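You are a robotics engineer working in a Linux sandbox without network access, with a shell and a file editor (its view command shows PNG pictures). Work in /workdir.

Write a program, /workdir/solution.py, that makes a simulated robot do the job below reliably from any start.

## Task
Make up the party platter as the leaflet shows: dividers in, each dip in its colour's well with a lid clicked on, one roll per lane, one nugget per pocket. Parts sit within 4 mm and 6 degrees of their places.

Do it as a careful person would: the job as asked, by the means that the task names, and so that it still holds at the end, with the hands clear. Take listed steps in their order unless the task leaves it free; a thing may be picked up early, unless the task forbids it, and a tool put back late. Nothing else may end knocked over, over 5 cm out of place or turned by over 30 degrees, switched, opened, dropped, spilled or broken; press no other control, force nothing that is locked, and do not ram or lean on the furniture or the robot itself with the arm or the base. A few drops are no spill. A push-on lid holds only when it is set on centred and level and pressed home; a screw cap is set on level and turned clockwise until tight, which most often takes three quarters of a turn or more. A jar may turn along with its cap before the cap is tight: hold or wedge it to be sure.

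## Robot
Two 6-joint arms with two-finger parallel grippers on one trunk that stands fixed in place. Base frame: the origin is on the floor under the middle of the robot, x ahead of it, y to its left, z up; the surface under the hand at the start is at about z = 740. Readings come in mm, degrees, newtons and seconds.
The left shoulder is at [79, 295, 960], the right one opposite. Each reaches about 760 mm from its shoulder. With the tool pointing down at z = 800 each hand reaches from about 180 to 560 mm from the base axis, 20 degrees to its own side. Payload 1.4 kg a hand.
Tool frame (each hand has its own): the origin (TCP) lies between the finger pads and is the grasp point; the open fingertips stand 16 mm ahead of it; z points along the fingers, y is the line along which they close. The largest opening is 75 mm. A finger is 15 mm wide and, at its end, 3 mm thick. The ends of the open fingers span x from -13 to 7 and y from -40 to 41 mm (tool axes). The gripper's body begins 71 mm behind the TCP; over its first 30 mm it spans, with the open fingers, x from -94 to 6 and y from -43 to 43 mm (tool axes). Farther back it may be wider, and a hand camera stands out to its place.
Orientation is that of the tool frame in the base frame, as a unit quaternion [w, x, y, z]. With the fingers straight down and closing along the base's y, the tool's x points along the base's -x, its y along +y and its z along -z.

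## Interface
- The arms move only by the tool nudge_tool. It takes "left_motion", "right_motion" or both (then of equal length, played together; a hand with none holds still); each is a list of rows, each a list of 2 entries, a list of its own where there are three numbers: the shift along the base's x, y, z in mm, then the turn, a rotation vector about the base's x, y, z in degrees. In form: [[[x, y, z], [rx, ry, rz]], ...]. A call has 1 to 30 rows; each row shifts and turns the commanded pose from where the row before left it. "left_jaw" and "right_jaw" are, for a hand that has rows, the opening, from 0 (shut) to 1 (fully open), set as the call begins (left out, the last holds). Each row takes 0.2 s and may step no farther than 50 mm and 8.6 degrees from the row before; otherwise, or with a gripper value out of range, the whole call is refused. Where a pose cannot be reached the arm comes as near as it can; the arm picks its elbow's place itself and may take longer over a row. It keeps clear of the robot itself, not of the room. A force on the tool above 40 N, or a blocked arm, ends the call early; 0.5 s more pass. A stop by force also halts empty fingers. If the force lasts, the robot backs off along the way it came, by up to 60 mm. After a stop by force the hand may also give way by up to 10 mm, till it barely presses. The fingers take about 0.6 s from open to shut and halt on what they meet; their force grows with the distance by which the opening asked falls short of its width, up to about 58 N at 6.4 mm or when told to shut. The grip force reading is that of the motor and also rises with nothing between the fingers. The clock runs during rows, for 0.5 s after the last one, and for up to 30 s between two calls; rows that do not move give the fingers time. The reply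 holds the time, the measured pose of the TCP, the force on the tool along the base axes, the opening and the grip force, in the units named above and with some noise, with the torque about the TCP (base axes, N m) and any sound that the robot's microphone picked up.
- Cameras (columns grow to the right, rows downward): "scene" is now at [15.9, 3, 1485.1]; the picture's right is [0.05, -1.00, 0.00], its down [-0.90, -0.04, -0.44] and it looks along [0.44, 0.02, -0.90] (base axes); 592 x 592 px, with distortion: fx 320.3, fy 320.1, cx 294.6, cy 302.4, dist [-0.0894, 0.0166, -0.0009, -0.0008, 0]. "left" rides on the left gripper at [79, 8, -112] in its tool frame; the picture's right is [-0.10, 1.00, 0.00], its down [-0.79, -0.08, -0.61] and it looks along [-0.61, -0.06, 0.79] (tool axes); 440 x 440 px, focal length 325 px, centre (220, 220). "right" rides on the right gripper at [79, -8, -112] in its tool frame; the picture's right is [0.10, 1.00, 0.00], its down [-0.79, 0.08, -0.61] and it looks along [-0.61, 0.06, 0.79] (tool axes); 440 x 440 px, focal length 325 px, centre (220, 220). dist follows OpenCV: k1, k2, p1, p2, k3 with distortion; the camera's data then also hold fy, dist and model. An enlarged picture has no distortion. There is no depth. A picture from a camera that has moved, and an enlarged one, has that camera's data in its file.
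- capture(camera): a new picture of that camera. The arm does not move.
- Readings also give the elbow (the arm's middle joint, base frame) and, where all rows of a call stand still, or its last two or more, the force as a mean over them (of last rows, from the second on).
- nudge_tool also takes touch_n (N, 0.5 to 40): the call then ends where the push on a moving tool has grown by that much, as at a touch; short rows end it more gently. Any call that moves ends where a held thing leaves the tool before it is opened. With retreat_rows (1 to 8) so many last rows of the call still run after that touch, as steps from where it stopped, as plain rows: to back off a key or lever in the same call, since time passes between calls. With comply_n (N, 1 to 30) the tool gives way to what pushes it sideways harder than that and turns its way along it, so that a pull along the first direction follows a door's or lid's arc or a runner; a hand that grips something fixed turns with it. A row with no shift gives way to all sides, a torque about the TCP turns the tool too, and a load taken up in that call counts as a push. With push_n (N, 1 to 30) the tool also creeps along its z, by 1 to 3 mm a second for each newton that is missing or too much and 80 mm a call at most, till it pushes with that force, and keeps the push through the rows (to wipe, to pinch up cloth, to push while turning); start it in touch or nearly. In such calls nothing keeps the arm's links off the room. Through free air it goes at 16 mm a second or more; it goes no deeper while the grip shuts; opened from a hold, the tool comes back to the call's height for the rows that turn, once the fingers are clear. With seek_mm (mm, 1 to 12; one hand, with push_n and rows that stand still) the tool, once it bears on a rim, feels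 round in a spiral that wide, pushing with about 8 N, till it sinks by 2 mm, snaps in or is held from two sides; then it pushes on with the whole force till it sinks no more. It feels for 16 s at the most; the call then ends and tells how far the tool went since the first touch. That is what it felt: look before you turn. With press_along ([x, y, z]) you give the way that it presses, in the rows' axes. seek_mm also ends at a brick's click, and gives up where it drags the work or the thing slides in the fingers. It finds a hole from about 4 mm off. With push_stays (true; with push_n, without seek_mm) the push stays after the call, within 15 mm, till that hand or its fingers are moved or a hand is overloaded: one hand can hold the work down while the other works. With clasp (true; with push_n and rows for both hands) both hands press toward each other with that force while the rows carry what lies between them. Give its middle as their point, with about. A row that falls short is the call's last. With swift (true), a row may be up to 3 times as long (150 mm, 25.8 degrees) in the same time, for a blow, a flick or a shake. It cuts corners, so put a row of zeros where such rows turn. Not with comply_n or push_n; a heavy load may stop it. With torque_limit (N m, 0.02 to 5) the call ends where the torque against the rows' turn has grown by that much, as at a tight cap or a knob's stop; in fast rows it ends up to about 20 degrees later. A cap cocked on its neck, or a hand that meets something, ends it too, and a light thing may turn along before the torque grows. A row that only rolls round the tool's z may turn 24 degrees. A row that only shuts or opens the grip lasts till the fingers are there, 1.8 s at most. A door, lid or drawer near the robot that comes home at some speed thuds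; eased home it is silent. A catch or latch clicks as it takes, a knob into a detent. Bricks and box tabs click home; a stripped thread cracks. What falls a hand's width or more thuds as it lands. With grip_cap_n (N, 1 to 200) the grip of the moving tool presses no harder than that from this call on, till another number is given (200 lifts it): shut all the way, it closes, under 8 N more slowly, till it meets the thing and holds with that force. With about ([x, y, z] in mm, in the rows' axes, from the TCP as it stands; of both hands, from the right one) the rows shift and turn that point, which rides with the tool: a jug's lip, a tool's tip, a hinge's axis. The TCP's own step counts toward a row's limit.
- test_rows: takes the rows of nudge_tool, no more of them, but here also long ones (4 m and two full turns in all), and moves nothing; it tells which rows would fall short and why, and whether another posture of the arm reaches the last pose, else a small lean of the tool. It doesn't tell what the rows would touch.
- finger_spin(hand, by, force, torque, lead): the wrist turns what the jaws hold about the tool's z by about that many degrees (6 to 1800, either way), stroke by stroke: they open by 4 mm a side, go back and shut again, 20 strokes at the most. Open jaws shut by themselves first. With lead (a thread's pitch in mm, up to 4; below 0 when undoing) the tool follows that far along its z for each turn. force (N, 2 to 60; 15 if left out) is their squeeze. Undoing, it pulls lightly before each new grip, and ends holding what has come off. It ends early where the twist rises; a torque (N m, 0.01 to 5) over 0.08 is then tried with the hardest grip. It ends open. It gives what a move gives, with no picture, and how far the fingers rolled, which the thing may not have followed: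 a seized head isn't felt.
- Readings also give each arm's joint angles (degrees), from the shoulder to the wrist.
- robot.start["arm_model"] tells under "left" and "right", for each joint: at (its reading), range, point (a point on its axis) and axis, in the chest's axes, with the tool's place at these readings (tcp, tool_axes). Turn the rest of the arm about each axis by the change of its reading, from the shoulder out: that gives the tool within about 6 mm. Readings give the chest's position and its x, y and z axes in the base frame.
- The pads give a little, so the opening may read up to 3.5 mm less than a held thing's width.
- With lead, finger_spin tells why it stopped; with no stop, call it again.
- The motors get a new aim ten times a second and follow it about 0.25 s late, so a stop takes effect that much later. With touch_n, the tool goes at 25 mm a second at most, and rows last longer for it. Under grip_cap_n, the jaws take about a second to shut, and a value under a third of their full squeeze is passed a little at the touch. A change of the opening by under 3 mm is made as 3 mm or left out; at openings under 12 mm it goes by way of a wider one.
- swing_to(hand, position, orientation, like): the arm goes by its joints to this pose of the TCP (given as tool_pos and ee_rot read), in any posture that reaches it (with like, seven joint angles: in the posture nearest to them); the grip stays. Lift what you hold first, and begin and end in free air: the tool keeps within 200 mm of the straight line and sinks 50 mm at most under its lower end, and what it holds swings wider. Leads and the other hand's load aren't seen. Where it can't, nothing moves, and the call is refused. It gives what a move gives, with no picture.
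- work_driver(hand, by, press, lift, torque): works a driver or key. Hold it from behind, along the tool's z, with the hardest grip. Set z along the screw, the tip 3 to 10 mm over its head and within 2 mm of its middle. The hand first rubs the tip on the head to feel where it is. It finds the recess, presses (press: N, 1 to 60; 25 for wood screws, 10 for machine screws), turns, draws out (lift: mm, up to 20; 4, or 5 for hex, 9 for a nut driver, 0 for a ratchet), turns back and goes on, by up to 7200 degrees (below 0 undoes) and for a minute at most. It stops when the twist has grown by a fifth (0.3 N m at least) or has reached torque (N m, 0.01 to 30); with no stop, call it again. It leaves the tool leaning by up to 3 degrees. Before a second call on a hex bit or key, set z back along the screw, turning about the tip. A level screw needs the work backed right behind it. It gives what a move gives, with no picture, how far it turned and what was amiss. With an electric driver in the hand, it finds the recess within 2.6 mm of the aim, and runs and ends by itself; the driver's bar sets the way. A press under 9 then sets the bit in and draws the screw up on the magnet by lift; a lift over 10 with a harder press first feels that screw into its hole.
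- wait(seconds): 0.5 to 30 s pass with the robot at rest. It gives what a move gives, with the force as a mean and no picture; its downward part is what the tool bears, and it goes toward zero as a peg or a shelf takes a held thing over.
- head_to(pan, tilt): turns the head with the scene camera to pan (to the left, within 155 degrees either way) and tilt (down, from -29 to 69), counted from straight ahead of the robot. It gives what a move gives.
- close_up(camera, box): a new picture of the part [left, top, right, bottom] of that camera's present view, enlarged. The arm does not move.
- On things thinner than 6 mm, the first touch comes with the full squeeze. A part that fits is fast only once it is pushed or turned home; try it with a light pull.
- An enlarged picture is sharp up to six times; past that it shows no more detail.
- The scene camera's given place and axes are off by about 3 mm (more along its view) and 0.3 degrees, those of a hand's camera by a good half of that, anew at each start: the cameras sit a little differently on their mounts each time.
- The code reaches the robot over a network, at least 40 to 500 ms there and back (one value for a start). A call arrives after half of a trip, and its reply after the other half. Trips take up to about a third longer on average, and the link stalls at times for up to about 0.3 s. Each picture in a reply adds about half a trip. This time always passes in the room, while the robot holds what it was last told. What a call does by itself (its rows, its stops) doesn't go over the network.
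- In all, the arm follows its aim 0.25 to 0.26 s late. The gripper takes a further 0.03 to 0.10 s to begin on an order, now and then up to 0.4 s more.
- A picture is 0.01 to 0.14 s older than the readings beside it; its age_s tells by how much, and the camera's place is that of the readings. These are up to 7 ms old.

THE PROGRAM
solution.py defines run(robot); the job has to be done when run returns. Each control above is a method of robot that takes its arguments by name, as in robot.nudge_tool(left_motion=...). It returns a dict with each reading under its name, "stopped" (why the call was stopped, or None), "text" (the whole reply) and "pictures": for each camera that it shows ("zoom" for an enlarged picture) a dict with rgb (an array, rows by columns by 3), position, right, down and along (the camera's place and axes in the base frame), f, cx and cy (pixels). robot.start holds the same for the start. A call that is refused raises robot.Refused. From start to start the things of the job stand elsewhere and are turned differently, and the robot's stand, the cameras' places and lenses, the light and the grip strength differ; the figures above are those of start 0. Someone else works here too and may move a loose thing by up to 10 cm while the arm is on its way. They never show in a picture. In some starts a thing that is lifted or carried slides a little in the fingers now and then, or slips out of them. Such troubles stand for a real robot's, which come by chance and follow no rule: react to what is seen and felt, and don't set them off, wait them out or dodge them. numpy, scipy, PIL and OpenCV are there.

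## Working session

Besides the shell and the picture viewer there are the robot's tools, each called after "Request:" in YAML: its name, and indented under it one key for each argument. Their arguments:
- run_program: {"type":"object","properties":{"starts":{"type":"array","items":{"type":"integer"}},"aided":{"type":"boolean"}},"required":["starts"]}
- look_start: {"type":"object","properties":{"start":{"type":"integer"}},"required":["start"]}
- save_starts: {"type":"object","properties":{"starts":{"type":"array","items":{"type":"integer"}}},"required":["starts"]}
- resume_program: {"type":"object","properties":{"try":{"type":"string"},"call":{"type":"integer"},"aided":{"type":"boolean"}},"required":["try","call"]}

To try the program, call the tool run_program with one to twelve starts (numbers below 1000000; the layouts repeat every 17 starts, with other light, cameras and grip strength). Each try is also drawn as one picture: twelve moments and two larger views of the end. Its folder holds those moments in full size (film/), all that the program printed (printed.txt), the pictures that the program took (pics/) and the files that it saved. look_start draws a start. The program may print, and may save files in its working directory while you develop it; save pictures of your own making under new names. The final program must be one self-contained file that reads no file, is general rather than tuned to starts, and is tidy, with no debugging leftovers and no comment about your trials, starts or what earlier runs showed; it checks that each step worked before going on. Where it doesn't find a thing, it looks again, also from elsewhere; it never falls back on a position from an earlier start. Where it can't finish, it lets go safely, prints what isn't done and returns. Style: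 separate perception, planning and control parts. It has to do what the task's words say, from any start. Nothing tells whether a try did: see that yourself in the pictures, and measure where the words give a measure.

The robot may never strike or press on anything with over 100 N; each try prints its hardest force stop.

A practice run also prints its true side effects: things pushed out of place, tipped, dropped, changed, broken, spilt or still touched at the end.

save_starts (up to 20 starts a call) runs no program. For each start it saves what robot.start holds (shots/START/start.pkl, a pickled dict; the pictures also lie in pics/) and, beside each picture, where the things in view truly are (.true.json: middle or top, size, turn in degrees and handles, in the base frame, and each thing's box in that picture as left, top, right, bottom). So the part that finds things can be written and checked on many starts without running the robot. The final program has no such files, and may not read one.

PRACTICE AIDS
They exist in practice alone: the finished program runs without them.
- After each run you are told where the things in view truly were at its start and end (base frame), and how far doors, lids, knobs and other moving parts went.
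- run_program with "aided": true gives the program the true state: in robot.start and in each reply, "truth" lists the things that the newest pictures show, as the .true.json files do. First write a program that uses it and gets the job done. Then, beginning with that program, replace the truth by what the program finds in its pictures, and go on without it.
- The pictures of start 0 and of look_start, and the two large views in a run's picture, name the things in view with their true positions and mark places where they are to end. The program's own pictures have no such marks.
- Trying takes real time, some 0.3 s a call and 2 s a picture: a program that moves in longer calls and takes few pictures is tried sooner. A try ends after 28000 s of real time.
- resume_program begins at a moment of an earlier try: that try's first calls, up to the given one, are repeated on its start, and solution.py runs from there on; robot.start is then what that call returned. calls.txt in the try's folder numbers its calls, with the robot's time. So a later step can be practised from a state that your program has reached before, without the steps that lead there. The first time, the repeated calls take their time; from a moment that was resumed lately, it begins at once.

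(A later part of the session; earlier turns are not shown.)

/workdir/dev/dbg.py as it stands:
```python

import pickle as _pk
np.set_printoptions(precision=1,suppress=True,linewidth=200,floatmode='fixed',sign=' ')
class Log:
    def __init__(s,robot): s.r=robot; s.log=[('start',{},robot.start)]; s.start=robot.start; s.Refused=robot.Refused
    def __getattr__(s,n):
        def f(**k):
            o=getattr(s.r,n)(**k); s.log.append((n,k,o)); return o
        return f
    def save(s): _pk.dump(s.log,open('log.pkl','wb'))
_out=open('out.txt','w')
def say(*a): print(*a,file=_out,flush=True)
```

```bash
cd /workdir && wc -l src/*.py && cat build.sh && cat src/00* src/10_geometry.py src/20_robot.py 2>/dev/null
```

```text
  146 src/10_geometry.py
  115 src/20_robot.py
  110 src/30_parts.py
  255 src/40_views.py
  156 src/50_platter.py
  128 src/55_sight.py
   31 src/57_furniture.py
  195 src/60_table.py
   43 src/65_cameras.py
  143 src/70_room.py
  187 src/75_moves.py
  122 src/80_arm.py
  189 src/85_handling.py
  168 src/90_job.py
 1988 total
#!/bin/bash
# build.sh -> lib.py (all of src) ; build.sh dev/x.py -> solution.py = lib + dev/dbg.py + x ; build.sh final -> solution.py = lib
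cd /workdir; cat src/*.py > lib.py
if [ "$1" = final ]; then cp lib.py solution.py; elif [ -n "$1" ]; then cat lib.py dev/dbg.py "$@" > solution.py; fi
"""Makes up the party platter: dividers, dips, lids, rolls and nuggets, in the leaflet's order.

Lengths are in mm and angles in degrees. A pose is a 4 x 4 matrix; a small change of a pose is six
numbers, a shift and a rotation vector along the base's axes, about the pose's own origin. Most
functions of a pose also take a stack of poses.
"""
import copy
import itertools
from dataclasses import dataclass

import cv2
import numpy as np
from scipy.optimize import linprog

# ======================================================================================
# Geometry
# ======================================================================================

UP = np.array([0.0, 0.0, 1.0])
DEG = np.pi / 180


def rot(vector):
    return cv2.Rodrigues(np.asarray(vector, float) * DEG)[0]


def rotvec(R):
    return cv2.Rodrigues(np.ascontiguousarray(R))[0].ravel() / DEG


def about_axis(axis, angle):
    angle = np.asarray(angle, float) * DEG
    i, j = (axis + 1) % 3, (axis + 2) % 3
    R = np.zeros(angle.shape + (3, 3))
    R[..., axis, axis] = 1
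    R[..., i, i] = R[..., j, j] = np.cos(angle)
    R[..., j, i], R[..., i, j] = np.sin(angle), -np.sin(angle)
    return R


def rx(angle):
    return about_axis(0, angle)


def ry(angle):
    return about_axis(1, angle)


def rz(angle):
    return about_axis(2, angle)


def frame(position=(0, 0, 0), R=np.eye(3)):
    T = np.zeros(np.broadcast_shapes(np.shape(position)[:-1], R.shape[:-2]) + (4, 4))
    T[..., :3, :3], T[..., :3, 3], T[..., 3, 3] = R, position, 1
    return T


def inverse(T):
    return frame(-T[:3, :3].T @ T[:3, 3], T[:3, :3].T)


def apply(T, points):
    points = np.asarray(points, float) @ np.swapaxes(T[..., :3, :3], -1, -2)
    return points + (T[:3, 3] if T.ndim == 2 else T[..., None, :3, 3])


def shifted(T, shift):
    return frame(T[..., :3, 3] + shift, T[..., :3, :3])


def changed(T, change):
    return frame(T[:3, 3] + change[:3], rot(change[3:]) @ T[:3, :3])


def difference(A, B):
    """The change that takes pose B to pose A."""
    return np.r_[A[:3, 3] - B[:3, 3], rotvec(A[:3, :3] @ B[:3, :3].T)]


def lever(arm):
    """Turns a change about one point into the same change about a point `arm` farther on."""
    A = np.eye(6)
    A[:3, 3:] = np.cross(np.eye(3), arm).T * DEG
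    return A


def norm(v):
    return float(np.linalg.norm(v))


def unit(v):
    return v / np.maximum(np.linalg.norm(v, axis=-1, keepdims=True), 1e-9)


def wrap(angle, period=360.0):
    return (angle + period / 2) % period - period / 2


def heading(T):
    return float(np.arctan2(T[1, 0], T[0, 0]) / DEG)


def slant(T):
    return float(np.arccos(np.clip(T[2, 2], -1, 1)) / DEG)


def circle(count):
    a = np.arange(count) * 2 * np.pi / count
    return np.c_[np.cos(a), np.sin(a), 0 * a]


def box(low, high):
    return np.array(list(itertools.product(*zip(low, high))), float)


def block(half):
    return box(-np.asarray(half), half)


def combinations(*choices):
    """Every way to take one of each list, as one array for each list."""
    return np.array(list(itertools.product(*choices)), float).T


def surface(low, high, step):
    """Points on the faces of a box."""
    axes = [np.linspace(a, b, int((b - a) / step) + 2) for a, b in zip(low, high)]
    points = combinations(*axes).T
    return points[((points == low) | (points == high)).any(1)]


def ramp(value, start, end):
    return np.clip((value - start) / (end - start), 0, 1)


def from_quaternion(q):
    v = np.asarray(q[1:], float)
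    return rot(unit(v) * 2 * np.arctan2(norm(v), q[0]) / DEG)


def to_quaternion(R):
    v = rotvec(R) * DEG
    return np.r_[np.cos(norm(v) / 2), unit(v) * np.sin(norm(v) / 2)]


# ======================================================================================
# The robot's build
# ======================================================================================

SIDE = {"left": -1, "right": 1}
JOINT_LOW = np.array([-148.0, -88, 26, -87, 4, -116])
JOINT_HIGH = np.array([173.0, 118, 170, 87, 176, 116])
UPPER_ARM, FOREARM, WRIST_LINK = 264.0, np.array([-60.0, 0, 245]), 74.0
WRIST_TO_TCP = np.array([44.0, 0, 166.25])
FULL_GAP = 75.0
FINGER_TIP = 16.0

# A finger as the hand's camera sees it; y counts outward from the pad.
FINGER_OUTLINE = np.array([[5.5, 0.6, 15.6], [8.8, 1.7, 11.3], [8.5, 4.4, -4.6], [8.3, 12.8, -29.7],
                           [9.4, 22, -53], [8.2, 24, -64.8], [-60, 3, -70], [-41.2, 2, -25.2],
                           [-15.5, 0.7, 2.4], [-6.8, 0.8, 14]])
PLATE_LOW, PLATE_HIGH = np.array([-110.0, -430, 796]), np.array([160.0, 430, 857])   # the arms stand on it


def shoulder(hand):
    return np.array([60.0, -300.0 * SIDE[hand], 960.0])


def pointing(yaw=0.0, tilt=0.0, lean=0.0):
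    """Fingers down, tilted away from the camera's side and leaning along the closing line."""
    return rz(yaw) @ rx(lean) @ ry(180 - tilt)


def camera_mount(hand):
    s = -SIDE[hand]
    axes = np.array([[-0.0975 * s, 0.9952, 0], [-0.7872, -0.077 * s, -0.6119], [-0.609, -0.0598 * s, 0.7909]])
    return frame([79, 7.7 * s, -112.5], rot(rotvec(axes.T)))


def chain(hand, q):
    """The joints' origins from the shoulder to the wrist, and the tool's pose."""
    s, q = SIDE[hand], np.moveaxis(q, -1, 0)
    R = rz(s * q[0])
    points = [shoulder(hand) + R @ [20, 0, 0]]
    for angle, link in zip(q[1:4], (UPPER_ARM * UP, FOREARM, WRIST_LINK * UP)):
        R = R @ ry(angle)
        points.append(points[-1] + R @ link)
    R = R @ rx(s * (q[4] - 90)) @ rz(s * q[5])
    return np.array(points), frame(points[-1] + R @ WRIST_TO_TCP, R)


def forward(hand, q):
    return chain(hand, q)[1]


def solve_joints(hand, T):
    """Joint angles for one tool pose or a stack of them; NaN where the arm is too short."""
    s = SIDE[hand]
    R = T[..., :3, :3]
    w = T[..., :3, 3] - R @ WRIST_TO_TCP - shoulder(hand)
    azimuth = np.arctan2(w[..., 1], w[..., 0])
    c, n = np.cos(azimuth)[..., None], np.sin(azimuth)[..., None]
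    ahead, across = c * R[..., 0, :] + n * R[..., 1, :], c * R[..., 1, :] - n * R[..., 0, :]
    pitch = np.arctan2(ahead[..., 2], R[..., 2, 2]) % (2 * np.pi)
    r = np.hypot(w[..., 0], w[..., 1]) - 20 - WRIST_LINK * np.sin(pitch)
    z = w[..., 2] - WRIST_LINK * np.cos(pitch)
    length = norm(FOREARM)
    cosine = (r * r + z * z - UPPER_ARM ** 2 - length ** 2) / (2 * UPPER_ARM * length)
    bend = np.arccos(np.where(abs(cosine) <= 1, cosine, np.nan))
    q2 = np.arctan2(r, z) - np.arctan2(length * np.sin(bend), UPPER_ARM + length * np.cos(bend))
    q3 = bend + np.arctan2(-FOREARM[0], FOREARM[2])
    q5 = np.pi / 2 - s * np.arcsin(np.clip(across[..., 2], -1, 1))
    q6 = s * np.arctan2(across[..., 0], across[..., 1])
    return np.stack([s * azimuth, q2, q3, pitch - q2 - q3, q5, q6], -1) / DEG


def droop(hand, q):
    """How far the hand's weight bends each joint beyond its reading."""
    points, tool = chain(hand, q)
    weight_at = points[-1] + tool[:3, :3] @ [5, 0, 55]
    levers = (weight_at - points[:3]) @ rz(SIDE[hand] * q[0])[:, 0]
    return np.r_[0, levers * [0.0017, -0.0023, 0.0097] + [-0.14, 0.89, -0.17], 0, 0]


class ArmModel:
    """Links an arm's readings to its true pose, given its twelve errors.

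    These are an offset on each joint, a shift of the arm as a whole and a shift of its camera.
    The readings are trimmed so that the joints' offsets do not move the tool straight ahead of
    the shoulder.
    """
    DOUBT = [0.3] * 3 + [2.1] * 3 + [0.7] * 3 + [1.4] * 3

    def __init__(self, hand, errors):
        self.hand, self.offsets = hand, errors[:6]
        ahead = frame(shoulder(hand) + [340, 0, -160], pointing())
        trim = ahead[:3, 3] - forward(hand, solve_joints(hand, ahead) + self.offsets)[:3, 3]
        root = shoulder(hand) + trim + errors[6:9] + [0.1, 0.5 * SIDE[hand], -2.9]
        self.base = frame(root, ry(-1.0)) @ frame(-shoulder(hand))
        self.mount = shifted(camera_mount(hand), errors[9:])

    def true_pose(self, read):
        q = solve_joints(self.hand, read) + self.offsets
        return self.base @ forward(self.hand, q + droop(self.hand, q))

    def rough_pose(self, q):
        return self.base @ forward(self.hand, q + self.offsets)

    def rough_joints(self, true):
        """The readings at a true pose, but for the droop."""
        return solve_joints(self.hand, inverse(self.base) @ true) - self.offsets

    def joints(self, true):
        q = self.rough_joints(true)
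        if np.isnan(q).any():
            return q
        bent = q + self.offsets
        return q - droop(self.hand, bent - droop(self.hand, bent))
```

```bash
cd /workdir && cat src/30_parts.py src/40_views.py
```

```text
# ======================================================================================
# The platter and its parts
# ======================================================================================

TABLE = 740.0
BOARD, BOARD_HALF = 8.0, np.array([172.5, 128.0])
LEAFLET = np.array([(x, y, z) for y in (-210, 210) for x, z in ((0, 0), (150, 262), (190, 0))], float)

# The platter's frame lies on the table under its middle, with y toward the lanes.
PLATTER_HALF = np.array([125.1, 170.0])
FLOOR, RIB_TOP, RING_TOP, RIM_TOP = 6.0, 11.2, 16.4, 26.6
RING_INNER, RING_OUTER = 22.45, 33.95
WELLS = [(x, 0.0) for x in (78.0, 0.0, -78.0)]
SLOTS = [(0.0, 42.4), (0.0, -42.4)]
LANE_PITCH, RIB_SPAN = 39.45, (62.2, 149.5)
LANES = [(k * LANE_PITCH, 106.0) for k in (2.5, 1.5, 0.5, -0.5, -1.5, -2.5)]
POCKETS = [(x, y) for y in (-136.0, -78.0) for x in (78.0, 0.0, -78.0)]
POCKET_HALF = np.array([31.5, 24.5])


def platter_relief(points):
    """The platter's height at points of its own frame."""
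    x, y = points[..., 0], points[..., 1]
    rim = outside_box(points, PLATTER_HALF)
    low_walls = (abs(wrap(x, LANE_PITCH)) < 1.7) & (y > RIB_SPAN[0]) & (y < RIB_SPAN[1])
    high_walls = abs(abs(y) - SLOTS[0][1]) < 6
    for pocket in POCKETS:
        low_walls |= abs(outside_box(points[..., :2] - pocket, POCKET_HALF)) < 1.7
    for well in WELLS:
        high_walls |= abs(np.hypot(x - well[0], y - well[1]) - (RING_INNER + RING_OUTER) / 2) < 6
    return np.select([rim > 0, rim > -3.2, high_walls, low_walls], [0, RIM_TOP, RING_TOP, RIB_TOP], FLOOR)


@dataclass(frozen=True, eq=False)
class Kind:
    """A sort of part. Its frame lies in its middle, with x along its length and z up."""
    name: str
    count: int
    half: np.ndarray
    hull: np.ndarray
    sole: tuple                # half the length and half the width of what it stands on
    grip_force: float
    entry: float               # how high above its place it meets the place's walls
    round: bool = False
    food: bool = False


def lathe(*rings):
    return np.vstack([circle(16) * radius + UP * z for radius, z in rings])


def roll_hull():
    section = circle(16)[:, :2]
    section = section / (abs(section) ** 2.4).sum(1, keepdims=True) ** (1 / 2.4) * [14.2, 11.4]
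    return np.vstack([np.c_[np.full(16, x), section * size]
                      for x, size in ((-49.8, 0.75), (-45.3, 1), (45.3, 1), (49.8, 0.75))])


NUGGET_HULL = np.array([
    [4, 0, 11], [-5.5, 3.5, 11], [1, -7, 10.5], [6.5, 6, 9.5], [-12.5, -1.5, 10.5], [12, -5.5, 10],
    [-4, 10, 8.5], [15, 4, 7.5], [7.5, -12.5, 8], [6, 12.5, 6], [-16, -7, 6], [0, -16, 5], [16.5, 11, 3],
    [-21, 1, 3.5], [18, -14.5, 3.5], [-2, 18, 3], [-18, -15, -0.5], [5, -17.5, 3.5], [10.5, 15.5, 2],
    [24.5, -8, 2], [-10.5, 16, 0.5], [21.5, 12, -2], [-23, 2.5, -1.5], [5, 18, 0], [-21.5, -12.5, -2],
    [-24, -0.5, -1], [23.5, -11, -4.5], [-4.5, 17.5, -4.5], [-16, -15, -6.5], [23.5, 6.5, -5.5],
    [5.5, -17.5, -5], [-23, -6.5, -7], [24, -8.5, -7], [-7.5, 16, -8], [-3.5, -15.5, -8.5], [21.5, 14, -8],
    [-23.5, 3, -7], [15, -15, -7], [16, -6.5, -9], [-7, -12, -11], [-13, 3.5, -10], [3, 8, -10.5],
    [7, -1, -11], [-2.5, 2.5, -11]])

DIVIDER = Kind("divider", 2, np.array([120, 2, 19.0]), block([120, 2, 19]), (120, 2), 45, 21)
CUP = Kind("dip", 3, np.array([25.5, 25.5, 16]), lathe((20, -16), (25.5, 16)), (20, 20), 10, 10.5, round=True)
LID = Kind("lid", 3, np.array([28.7, 28.7, 4.4]), lathe((28.7, -4.4), (28.7, 4.4)), (28, 28), 10, 6, round=True)
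ROLL = Kind("roll", 6, np.array([50.3, 14.3, 11.5]), roll_hull(), (47, 5), 4.5, 9, food=True)
NUGGET = Kind("nugget", 6, np.array([24.3, 17.8, 11]), NUGGET_HULL, (15, 11), 4.5, 7, food=True)
SAUCE_RADIUS, SAUCE_LEVEL = 23.3, 11.0
LID_INNER, LID_OVERLAP = 26.1, 6.0
CLIP_RAIL = box((-110, -8, -19), (110, 8, -6))     # holds the clips in which a divider stands at first

LEAFLET_STEPS = [(DIVIDER, SLOTS), (CUP, WELLS), (LID, WELLS), (ROLL, LANES), (NUGGET, POCKETS)]


@dataclass(eq=False)
class Part:
    kind: Kind
    pose: np.ndarray
    hue: float = 0.0           # of a dip's sauce
    clicked: bool = False      # of a lid

    @property
    def centre(self):
        return self.pose[:3, 3]

    @property
    def corners(self):
        return apply(self.pose, self.kind.hull)


@dataclass(eq=False)
class Place:
    """Where the leaflet wants a part, in the platter's frame."""
    kind: Kind
    pose: np.ndarray
    hue: float = 0.0           # of a well's ring
    tries: int = 0

    @classmethod
    def at(cls, kind, spot):
        foot = FLOOR + (2 * CUP.half[2] - LID_OVERLAP if kind is LID else 0)
        return cls(kind, frame((*spot, foot + kind.half[2]), rz(90 if kind is ROLL else 0)))


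# ======================================================================================
# Perception: pictures and edge fitting
# ======================================================================================

def stated_pose(picture):
    axes = np.column_stack([picture[k] for k in ("right", "down", "along")])
    return frame(picture["position"], rot(rotvec(axes)))


def sample(image, uv):
    uv = (uv - 0.5).astype(np.float32)
    return cv2.remap(image, uv[..., 0], uv[..., 1], cv2.INTER_LINEAR, borderMode=cv2.BORDER_REPLICATE)


def fill(mask, uv, value=1):
    cv2.fillPoly(mask, [np.round((np.clip(uv, -1e5, 1e5) - 0.5) * 4).astype(np.int32)], value, shift=2)


class View:
    """A picture, where its camera stood, and which of its pixels the robot itself covers."""

    def __init__(self, picture, pose, camera):
        self.camera, self.pose, self.stated = camera, pose, stated_pose(picture)
        self.rgb = np.asarray(picture["rgb"])[..., :3].astype(np.float32)
        self.focal = np.array([picture["f"], picture.get("fy", picture["f"])])
        self.centre = np.array([picture["cx"], picture["cy"]])
        self.distortion = picture.get("dist")
        self.covered = np.zeros(self.rgb.shape[:2], np.uint8)
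        self.layers = {}

    @property
    def eye(self):
        return self.pose[:3, 3]

    def local(self, points):
        return (np.asarray(points, float) - self.eye) @ self.pose[:3, :3]

    def project(self, points):
        X = self.local(points)
        xy = X[..., :2] / np.maximum(X[..., 2:], 1.0)
        if self.distortion is not None:
            k1, k2, p1, p2 = self.distortion[:4]
            x, y = xy[..., 0], xy[..., 1]
            r = x * x + y * y
            g = 1 + k1 * r + k2 * r * r
            xy = np.stack([x * g + 2 * p1 * x * y + p2 * (r + 2 * x * x),
                           y * g + p1 * (r + 2 * y * y) + 2 * p2 * x * y], -1)
        return xy * self.focal + self.centre

    def scale(self, point):
        """Pixels per mm at a point."""
        return self.focal[0] / max(self.local(point)[2], 1.0)

    def clear(self, uv, covered=None):
        """Which pixels lie inside the picture and are not covered."""
        covered = self.covered if covered is None else covered
        size = np.array(covered.shape[::-1])
        at = np.clip(uv, 0, size - 1).astype(int)
        return ((uv > 2) & (uv < size - 2)).all(-1) & (covered[at[..., 1], at[..., 0]] == 0)

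    def layer(self, make):
        if make not in self.layers:
            self.layers[make] = make(self).astype(np.float32)
        return self.layers[make]

    def cover(self, mask, points, margin=1.0):
        """Marks in a mask what a convex body hides."""
        near, depth = 20.0, self.local(points)[:, 2:]
        ahead = depth[:, 0] > near
        if ahead.any():
            a, b, da, db = points[ahead, None], points[None, ~ahead], depth[ahead, None], depth[None, ~ahead]
            points = np.vstack([points[ahead], (a + (b - a) * (da - near) / (da - db)).reshape(-1, 3)])
            hull = cv2.convexHull(np.clip(self.project(points), -1e4, 1e4).astype(np.float32))[:, 0]
            fill(mask, hull)
            width = int(np.clip(2 * margin * self.scale(points.mean(0)), 1, 60))
            cv2.polylines(mask, [hull.astype(np.int32)], True, 1, width)

    def cover_hand(self, tool, gap):
        for side in (-1, 1):
            finger = (FINGER_OUTLINE + [0, gap / 2, 0]) * [1, side, 1]
            fill(self.covered, self.project(apply(tool, finger)))
        body = [(6, -70, -66), (6, 70, -66), (20, 70, -110), (20, -70, -110)]
        fill(self.covered, self.project(apply(tool, body)))
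        self.covered = cv2.dilate(self.covered, np.ones((7, 7)))

    def cover_arm(self, hand, q):
        points, tool = chain(hand, q)
        points = np.vstack([shoulder(hand) - UP * 60, points])
        for link, radius in zip(zip(points, points[1:]), (42, 42, 42, 48)):
            self.cover(self.covered, np.vstack([end + block([radius] * 3) for end in link]))
        for low, high in (((-94, -62, -170), (10, 62, -50)), ((-45, -52, -50), (10, 52, 16)),
                          ((0, -22, -145), (105, 22, -110))):
            self.cover(self.covered, apply(tool, box(low, high)))

    def flatten(self, image, grid, covered=None):
        """The image as it would look from straight above, and where that is known."""
        uv = self.project(grid)
        seen = self.clear(uv, covered) & (self.local(grid)[..., 2] > 20)
        return sample(image, uv), seen


def ground_grid(low, high, z, step):
    x, y = np.meshgrid(np.arange(low[0], high[0], step), np.arange(low[1], high[1], step), indexing="ij")
    return np.stack([x, y, np.full_like(x, z, dtype=float)], -1)


def smooth(image, sigma):
    return cv2.GaussianBlur(image.astype(np.float32), (0, 0), sigma)


def outside_box(points, half, rounding=0.0):
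    """The distance from the outline of a rounded rectangle, below zero inside."""
    d = abs(points[..., :2]) - half[:2] + rounding
    return np.linalg.norm(np.maximum(d, 0), axis=-1) + np.minimum(d.max(-1), 0) - rounding


def search_shape(view, image, grid, bands, size, yaws, count=1, apart=0, covered=None):
    """Slides a shape over a top view of the image; gives the best places as (score, pose).

    bands(points) tells which points lie in the shape's bright band and which in its dark one.
    """
    top, seen = view.flatten(image, grid, covered)
    step = grid[1, 0, 0] - grid[0, 0, 0]
    y, x, width, length = cv2.boundingRect(seen.astype(np.uint8))
    if not width:
        return []
    top, seen, grid = (a[x:x + length, y:y + width].astype(np.float32) for a in (top, seen, grid))
    size = np.ceil(size / step) * step
    around = ground_grid((-size, -size), (size + 0.1, size + 0.1), 0, step)

    def mean(band):
        kernel = (band / band.sum()).astype(np.float32)
        total, share = (cv2.filter2D(a, -1, kernel, borderType=cv2.BORDER_CONSTANT) for a in (top * seen, seen))
        return total / np.maximum(share, 0.05), share

    scores = []
    for yaw in yaws:
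        (bright, share), (dark, dark_share) = map(mean, bands(around @ rz(yaw)))
        scores.append((bright - dark) * ramp(np.minimum(share, dark_share + 0.2), 0.4, 0.9) ** 0.5)
    score, turn, found = np.max(scores, 0), np.argmax(scores, 0), []
    for _ in range(count):
        at = np.unravel_index(score.argmax(), score.shape)
        found.append((float(score[at]), frame(grid[at], rz(yaws[turn[at]]))))
        score[np.linalg.norm(grid - grid[at], axis=-1) < apart] = -1
    return found


@dataclass
class Edges:
    """Points of a model at which a layer of the picture falls off, or shows a bright stripe."""
    points: np.ndarray
    outward: np.ndarray        # across the edge, at right angles to the line of sight
    layer: object
    least: float               # the weakest step that counts
    half_width: float = 0.0    # of a stripe, in pixels
    weight: float = 1.0
    farther: float = 1.0       # how many times farther than others they are looked for


def across(view, points, tangents, outward):
    m = unit(np.cross(tangents, points - view.eye))
    return m * np.sign((m * outward).sum(-1, keepdims=True))


def silhouette(view, points, spacing):
    """Evenly spread points on the outline of a convex body, and the directions out of it."""
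    uv = view.project(points).astype(np.float32)
    ring = points[cv2.convexHull(uv, returnPoints=False)[:, 0]]
    ring = np.vstack([ring, ring[:1]])
    run = np.r_[0, np.cumsum(np.linalg.norm(np.diff(view.project(ring), axis=0), axis=1))]
    step = spacing * view.scale(points.mean(0))

    def at(s):
        return np.column_stack([np.interp(s % run[-1], run, ring[:, k]) for k in range(3)])

    s = np.linspace(0, run[-1], max(int(run[-1] / step), 8), endpoint=False)
    found = at(s)
    return found, across(view, found, at(s + step / 2) - at(s - step / 2), found - points.mean(0))


def find_edges(view, edges, reach, covered=None):
    """Looks across each edge. Gives its offset in mm, whether it is in view and whether it was found."""
    uv = view.project(edges.points)
    normal = unit(edges.outward @ view.pose[:3, :2])
    tangent = normal[:, ::-1] * [1, -1]
    pixels = ((view.project(edges.points + edges.outward) - uv) * normal).sum(1)
    span = max(reach * float(np.median(pixels)), 1.5)
    offsets = np.linspace(-span, span, min(2 * int(span * 3) + 1, 81))
    image = view.layer(edges.layer)

    def line(at):
        return sum(sample(image, uv[:, None] + normal[:, None] * at[..., None] + tangent[:, None] * k)
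                   for k in (-1.5, 0, 1.5)) / 3

    def fall(at):
        at = np.broadcast_to(at, (len(uv), len(offsets)))
        return line(at - 0.8) - line(at + 0.8)

    width = np.reshape(edges.half_width, (-1, 1))
    step = np.minimum(fall(offsets + width), -fall(offsets - width)) if width.any() else fall(offsets)
    best = (step * (1 - 0.4 * (offsets / span) ** 2)).argmax(1)
    inner = best.clip(1, len(offsets) - 2)
    a, b, c = (step[np.arange(len(uv)), inner + k] for k in (-1, 0, 1))
    offset = offsets[inner] + (offsets[1] - offsets[0]) * np.clip((a - c) / np.minimum(a - 2 * b + c, -1e-6) / 2, -1, 1)
    visible = view.clear(uv, covered) & (view.local(edges.points)[:, 2] > 20)
    found = visible & (best == inner) & (b > edges.least) & view.clear(uv + normal * offset[:, None], covered)
    return offset / np.maximum(pixels, 1e-3), visible, found


@dataclass
class Fit:
    pose: np.ndarray
    information: np.ndarray    # what the edges alone tell of the pose
    matched: int
    visible: int

    @property
    def share(self):
        return self.matched / max(self.visible, 1)


def fit_pose(edges_at, expected, doubt, reaches, noise, start=None):
    """Moves a model until its edges lie on those of the pictures.

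    edges_at(pose) lists (view, edges, covered). doubt is the covariance of the expected pose,
    reaches tell how far to look in each round, and noise is the scatter of one edge point.
    """
    pose = expected if start is None else start
    prior = np.linalg.inv(doubt)
    fit = Fit(pose, np.zeros((6, 6)), 0, 0)
    for reach in reaches:
        rows, offsets, weights, visible = [np.zeros((0, 6))], [np.zeros(0)], [np.zeros((0, 2))], 0
        for view, edges, covered in edges_at(pose):
            if len(edges.points):
                offset, shown, found = find_edges(view, edges, reach * edges.farther, covered)
                m = edges.outward[found]
                rows.append(np.c_[m, np.cross(edges.points[found] - pose[:3, 3], m) * DEG])
                offsets.append(offset[found])
                weights.append(np.tile([edges.weight, edges.farther], (len(m), 1)))
                visible += int(shown.sum())
        J, offset, (weight, farther) = np.vstack(rows), np.concatenate(offsets), np.vstack(weights).T
        away, change = difference(expected, pose), np.zeros(6)
        for width in np.geomspace(max(reach, noise), max(reach / 5, noise), 6):
            w = weight / (1 + ((offset - J @ change) / (width * farther)) ** 2) ** 2 / noise ** 2
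            information = J.T @ (J * w[:, None])
            change = np.linalg.solve(information + prior, J.T @ (w * offset) + prior @ away)
        pose = changed(pose, change)
        fit = Fit(pose, information, int((abs(offset - J @ change) < 1.5 * noise).sum()), visible)
    return fit


def spread(shift, turn):
    return np.diag(np.r_[np.broadcast_to(shift, 3), np.broadcast_to(turn, 3)] ** 2.0)
```

```bash
cd /workdir && cat src/50_platter.py src/55_sight.py src/57_furniture.py
```

```text
# ======================================================================================
# Perception: the platter, and the calibration of arms and cameras on it
# ======================================================================================

def redness_of_light(view):
    """The red channel, in which all three wells' rings stand out from the black platter."""
    return smooth(view.rgb[..., 0], 0.7)


def darkness(view):
    return -smooth(view.rgb.max(2), 0.7)


def colourfulness(view):
    rgb = smooth(view.rgb, 0.8)
    return (rgb.max(2) - rgb.min(2)) / (rgb.max(2) + 25)


def platter_lines():
    """Points, outward directions and half widths of the rings, the rim and the low walls."""
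    ring = circle(36)
    rings = [(np.r_[well, RING_TOP] + ring * radius, ring * side)
             for well in WELLS for radius, side in ((RING_OUTER, 1), (RING_INNER, -1))]

    def line(a, b, z, count, outward):
        return np.linspace(np.r_[a, z], np.r_[b, z], count), np.tile(outward, (count, 1))

    (hx, hy), (px, py) = PLATTER_HALF, POCKET_HALF
    rim = [line((s * hx, 15 - hy), (s * hx, hy - 15), RIM_TOP, 31, (s, 0, 0)) for s in (-1, 1)]
    rim += [line((15 - hx, s * hy), (hx - 15, s * hy), RIM_TOP, 23, (0, s, 0)) for s in (-1, 1)]
    walls = [line((k * LANE_PITCH, RIB_SPAN[0] + 6), (k * LANE_PITCH, RIB_SPAN[1] - 6), RIB_TOP, 10, (1, 0, 0))
             for k in range(-2, 3)]
    for (x, y), s in itertools.product(POCKETS, (-1, 1)):
        walls.append(line((x + s * px, y - 18), (x + s * px, y + 18), RIB_TOP, 5, (1, 0, 0)))
        walls += [line((x + s * 15, y + t * py), (x + s * 26, y + t * py), RIB_TOP, 2, (0, 1, 0)) for t in (-1, 1)]
    return [tuple(np.vstack(part).astype(float) for part in zip(*group)) for group in (rings, rim, walls)]


PLATTER_LINES = platter_lines()


def platter_edges(view, pose, covered, walls):
    found = []
    for group, (points, outward) in zip(("rings", "rim", "walls"), PLATTER_LINES):
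        points, outward = apply(pose, points), outward @ pose[:3, :3].T
        m = across(view, points, np.cross(pose[:3, 2], outward), outward)
        if group == "rings":
            found.append(Edges(points, m, redness_of_light, 6))
        elif group == "rim":
            against_ground = ((view.eye - points) * outward).sum(1) < -10
            found.append(Edges(points[against_ground], m[against_ground], darkness, 8))
        elif walls:
            width = 1.6 * (m * outward).sum(1) * view.focal[0] / np.maximum(view.local(points)[:, 2], 20)
            found.append(Edges(points, m, redness_of_light, 3, width))
    return [(view, edges, covered) for edges in found]


def fit_platter(view, expected, doubt, covered=None, start=None, wide=False):
    if wide:
        start = fit_pose(lambda T: platter_edges(view, T, covered, False), expected, doubt, (7, 7, 4), 1.0, start).pose
    return fit_pose(lambda T: platter_edges(view, T, covered, True), expected, doubt, (3, 2, 1.2), 0.5, start)


def align_rings(view, expected):
    """Slides and turns the three rings over the picture; for a camera that is not yet calibrated."""
    colour = smooth(np.clip((view.layer(colourfulness) - 0.25) * 5, 0, 1), 2.5) * (view.covered == 0)
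    ring = circle(16)
    bands = [(view.project(apply(expected, np.vstack([np.r_[well, RING_TOP - 2] + ring * radius for well in WELLS]))),
              weight) for radius, weight in ((28, 1.0), (12, -0.6), (44, -0.6))]
    middle = bands[0][0].mean(0)
    slides = ground_grid((-66, -66), (67, 67), 0, 3)[..., :2].reshape(-1, 1, 2)
    best = []
    for angle, zoom in itertools.product(range(-9, 10, 3), (0.92, 1, 1.08)):
        M = rz(angle)[:2, :2] * zoom
        score = sum(weight * sample(colour, (uv - middle) @ M.T + middle + slides).sum(1) for uv, weight in bands)
        best.append((score.max(), angle, zoom, *slides[score.argmax(), 0]))
    _, angle, zoom, *slide = max(best)
    depth = view.local(expected[:3, 3])[2]
    here = view.local(expected[:3, 3]) + np.r_[np.array(slide) * depth / view.focal, 0]
    return frame(apply(view.pose, here / zoom), rot(unit(expected[:3, 3] - view.eye) * angle) @ expected[:3, :3])


def search_platter(view):
    """The pose of the dark tray in a picture of the whole table."""
    def bands(points):
        outside = outside_box(points, PLATTER_HALF)
        return (outside > 2) & (outside < 12), (outside < 0) & (outside > -14)

    grid = ground_grid((100, -500), (850, 500), TABLE + RIM_TOP - 4, 2.5)
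    light = np.log(10 - view.layer(darkness))
    (_, pose), = search_shape(view, light, grid, bands, 230, np.arange(-50, 50, 2.0))
    return shifted(pose, UP * (4 - RIM_TOP))


class Calibration:
    """A Kalman filter over the scene camera's error, both arms' errors and the platter's pose.

    Every sight of the platter narrows them down.
    """
    SLICES = {"scene": slice(0, 6), "left": slice(6, 18), "right": slice(18, 30), "platter": slice(30, 33)}
    UNMODELLED = {"scene": spread(0.1, 0.01), "left": spread(0.6, 0.16), "right": spread(0.6, 0.16)}

    def __init__(self):
        self.state = np.zeros(33)
        self.covariance = np.diag(np.array([3.0] * 3 + [0.25] * 3 + ArmModel.DOUBT * 2 + [1.0] * 3) ** 2)

    def arm(self, hand, state=None):
        return ArmModel(hand, (self.state if state is None else state)[self.SLICES[hand]])

    def camera(self, name, stated, state=None):
        """Where a camera truly is, given its pose as stated."""
        if name == "scene":
            return changed(stated, (self.state if state is None else state)[:6])
        arm = self.arm(name, state)
        return arm.true_pose(stated @ inverse(camera_mount(name))) @ arm.mount

    def platter(self, state=None):
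        x, y, yaw = (self.state if state is None else state)[30:]
        return frame((x, y, TABLE), rz(yaw))

    def loosen_platter(self, shift, turn, pose=None):
        if pose is not None:
            self.state[30:] = pose[0, 3], pose[1, 3], heading(pose)
        self.covariance[30:, 30:] += np.diag([shift ** 2, shift ** 2, turn ** 2])

    def linearised(self, view, relative, state):
        def miss(x):
            return difference(self.camera(view.camera, view.stated, x) @ relative, self.platter(x))

        here, H = miss(state), np.zeros((6, 33))
        for k in np.r_[self.SLICES[view.camera], self.SLICES["platter"]]:
            H[:, k] = (here - miss(state + 0.05 * np.eye(33)[k])) / 0.05
        A = lever(self.platter(state)[:3, 3] - view.eye)
        return here, H, A @ self.UNMODELLED[view.camera] @ A.T

    def doubt(self, view):
        """The covariance of the platter's pose as this view should show it."""
        _, H, unmodelled = self.linearised(view, inverse(view.pose) @ self.platter(), self.state)
        return H @ self.covariance @ H.T + unmodelled

    def update(self, view, expected, doubt, fit):
        """Takes in a fit that was drawn toward `expected`; moves the view's camera to suit."""
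        information = fit.information + np.eye(6) * 1e-4
        pull = np.linalg.solve(information, np.linalg.solve(doubt, difference(fit.pose, expected)))
        relative = inverse(view.pose) @ changed(fit.pose, pull)
        state = self.state
        for _ in range(3):
            miss, H, unmodelled = self.linearised(view, relative, state)
            S = H @ self.covariance @ H.T + unmodelled + np.linalg.inv(information)
            gain = self.covariance @ H.T @ np.linalg.inv(S)
            state = self.state + gain @ (miss + H @ (state - self.state))
        self.state, self.covariance = state, self.covariance - gain @ S @ gain.T
        self.covariance = (self.covariance + self.covariance.T) / 2
        view.pose = self.platter() @ inverse(fit.pose) @ view.pose


# ======================================================================================
# Perception: the parts, the boards and the leaflet
# ======================================================================================

def hue(view):
    return wrap(cv2.cvtColor(smooth(view.rgb, 0.8), cv2.COLOR_RGB2HSV)[..., 0] - 20) + 20


def golden(view):
    return ramp(view.layer(hue), 14, 20) * ramp(view.layer(hue), 43, 38)


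def crust(view):
    return ramp(view.layer(colourfulness), 0.36, 0.48) * golden(view)


def sauce(view):
    return ramp(view.layer(colourfulness), 0.32, 0.46) * (1 - golden(view)) * (view.layer(hue) < 75)


def browning(view):
    rgb = smooth(view.rgb, 0.8)
    return (rgb[..., 0] - rgb[..., 2]) / (rgb.max(2) + 12)


def greenness(view):
    rgb = smooth(view.rgb, 0.7)
    return rgb[..., 1] - np.maximum(rgb[..., 0], rgb[..., 2])


def bright_green(view):
    """Brightest on a divider's top edge; its faces are darker, or mirror what is near."""
    return np.maximum(view.layer(greenness), 0) * smooth(view.rgb[..., 1], 0.7) / 150


def whiteness(view):
    return np.log(smooth(view.rgb.min(2), 0.6) + 20)


def hue_at(view, points):
    """The hue of the colourful ones among some points."""
    uv = view.project(points)[None]
    weight = sample(view.layer(colourfulness), uv)[0] ** 4 * view.clear(uv[0]) + 1e-9
    at = np.clip(uv[0], 0, np.array(view.covered.shape[::-1]) - 1).astype(int)
    return float(np.angle(weight @ np.exp(1j * DEG * view.layer(hue)[at[:, 1], at[:, 0]])) / DEG)


def ring_edges(view, pose, radius, z, side, layer, least):
    ring = circle(60)
    points, outward = apply(pose, ring * radius + UP * z), ring @ pose[:3, :3].T
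    return Edges(points, across(view, points, np.cross(pose[:3, 2], outward), outward * side), layer, least)


def divider_edges(view, pose):
    (length, width, height), (along, sideways, _) = DIVIDER.half, pose[:3, :3].T
    ridge = apply(pose, np.linspace((4 - length, 0, height), (length - 4, 0, height), 40))
    m = across(view, ridge, along, sideways)
    stripe = width * (m @ sideways) * view.focal[0] / np.maximum(view.local(ridge)[:, 2], 20)
    ends = apply(pose, [(x, y, height) for x in (-length, length) for y in (-0.5, 0.5)])
    outward = np.repeat([-along, along], 2, 0)
    return [Edges(ridge, m, bright_green, 2, stripe),
            Edges(ends, across(view, ends, sideways, outward), bright_green, 3, weight=2.0, farther=2.0)]


def part_edges(view, kind, pose):
    if kind is DIVIDER:
        return divider_edges(view, pose)
    if kind is LID:
        return [ring_edges(view, pose, radius, LID.half[2], side, whiteness, 0.03)
                for radius, side in ((LID.half[0], 1), (LID_INNER, -1))]
    if kind is CUP:
        return [ring_edges(view, pose, SAUCE_RADIUS, SAUCE_LEVEL, 1, colourfulness, 0.04)]
    return [Edges(*silhouette(view, apply(pose, kind.hull), 2.0), browning, 0.04)]


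# How far a part may lie from where it is expected in the hand, along the tool's axes.
IN_HAND = {DIVIDER: spread([3, 1, 1.5], [1, 2, 1]), CUP: spread([3, 1.5, 1.5], [2, 4, 2]), LID: spread([3, 1.5, 1], [2, 3, 2]),
           ROLL: spread([4, 1.5, 1.5], [2, 4, 3]), NUGGET: spread([4, 2, 1.5], [4, 4, 8])}


def fit_part(kind, views, expected, doubt, start=None, reach=5.0):
    """views: pairs of a view and the mask of what hides the part in it."""
    noise = 0.8 if kind.food else 0.45

    def edges_at(pose):
        return [(view, edges, covered) for view, covered in views for edges in part_edges(view, kind, pose)]

    return fit_pose(edges_at, expected, doubt, np.geomspace(reach, 2.5 * noise, 4), noise, start)


def table_grid(z, step):
    return ground_grid((130, -680), (860, 680), z, step)


def search_dividers(view, covered):
    grid = table_grid(TABLE + BOARD + DIVIDER.half[2], 2)
    top, seen = view.flatten(view.layer(greenness) / (view.rgb[..., 1] + 25), grid, covered)
    count, labels = cv2.connectedComponents(((top > 0.08) & seen).astype(np.uint8))
    found = []
    for points in (grid[labels == k] for k in range(1, count)):
        if len(points) > 120:
            spreads, axes = np.linalg.eigh(np.cov(points[:, :2].T))
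            length = np.sqrt(3 * spreads[1]) / DIVIDER.half[0]
            yaw = wrap(np.arctan2(axes[1, 1], axes[0, 1]) / DEG, 180)
            found.append((min(length, 1 / length), frame(points.mean(0), rz(yaw))))
    return found


def search_parts(view, kind, covered):
    """Rough poses at which parts of a kind may lie, each with a score up to about one."""
    def bands(points):
        radius = np.linalg.norm(points, axis=-1)
        if kind is LID:
            off = abs(radius - (LID.half[0] + LID_INNER) / 2)
            return off < 1.3, (off > 2.5) & (off < 5)
        outside = radius - SAUCE_RADIUS if kind is CUP else outside_box(points, kind.half, 6 if kind is ROLL else 15)
        return outside < -2, (outside > 3) & (outside < 9)

    if kind is DIVIDER:
        return search_dividers(view, covered)
    image, level, step = {LID: (4 * view.layer(whiteness), LID.half[2], 1), CUP: (1.4 * view.layer(sauce), SAUCE_LEVEL, 2)
                          }.get(kind, (view.layer(crust), 0, 2))
    yaws = [0] if kind.round else np.arange(0, 180, 6 if kind is ROLL else 15)
    grid = table_grid(TABLE + BOARD + kind.half[2] + level, step)
    found = search_shape(view, image, grid, bands, kind.half[0] + 10, yaws, kind.count + 6, 1.7 * kind.half[1], covered)
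    return [(score, shifted(pose, -UP * level)) for score, pose in found]


def edge_strength(view):
    light = np.log(smooth(view.rgb, 0.8) + 10)
    light = np.dstack([light[..., 1], 2 * (light[..., :2] - light[..., 1:])])
    slope = np.sqrt(sum((d ** 2).sum(-1) for d in np.gradient(light, axis=(0, 1))))
    return np.where(view.covered, 0.6, ramp(slope, 0.01, 0.05))


def search_outline(view, corners, low, high):
    """Where, between two corners on the table, a quadrangle lies best on a picture's edges."""
    outline = np.vstack([np.linspace(a, b, 16)[1:-1] for a, b in zip(corners, np.roll(corners, 1, 0))])
    best = (0.0, 0.0, *(np.add(low, high) / 2))
    for step, turns in ((5, np.arange(-12, 13, 2)), (1, np.arange(-1.5, 1.6, 0.5))):
        places, yaws = ground_grid(low, high, TABLE, step).reshape(-1, 1, 3), best[1] + turns
        scores = [sample(view.layer(edge_strength), view.project(places + outline @ rz(yaw).T)).mean(1) for yaw in yaws]
        best = max((score.max(), yaw, *places[score.argmax(), 0, :2]) for score, yaw in zip(scores, yaws))
        low, high = np.subtract(best[2:], step), np.add(best[2:], step + 1)
    return frame((*best[2:], TABLE), rz(best[1]))


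def search_boards(view, platter):
    """The two boards, one on each side of the platter."""
    corners = block([*BOARD_HALF, 0])[[0, 2, 6, 4]] + UP * BOARD
    return [search_outline(view, corners, platter[:2, 3] + low, platter[:2, 3] + high)
            for low, high in (((-150, 290), (150, 500)), ((-150, -500), (150, -290)))]


def search_leaflet(view, platter):
    """The leaflet, which leans back behind the platter."""
    return search_outline(view, LEAFLET[[0, 1, 4, 3]], platter[:2, 3] + (110, -200), platter[:2, 3] + (380, 200))
```

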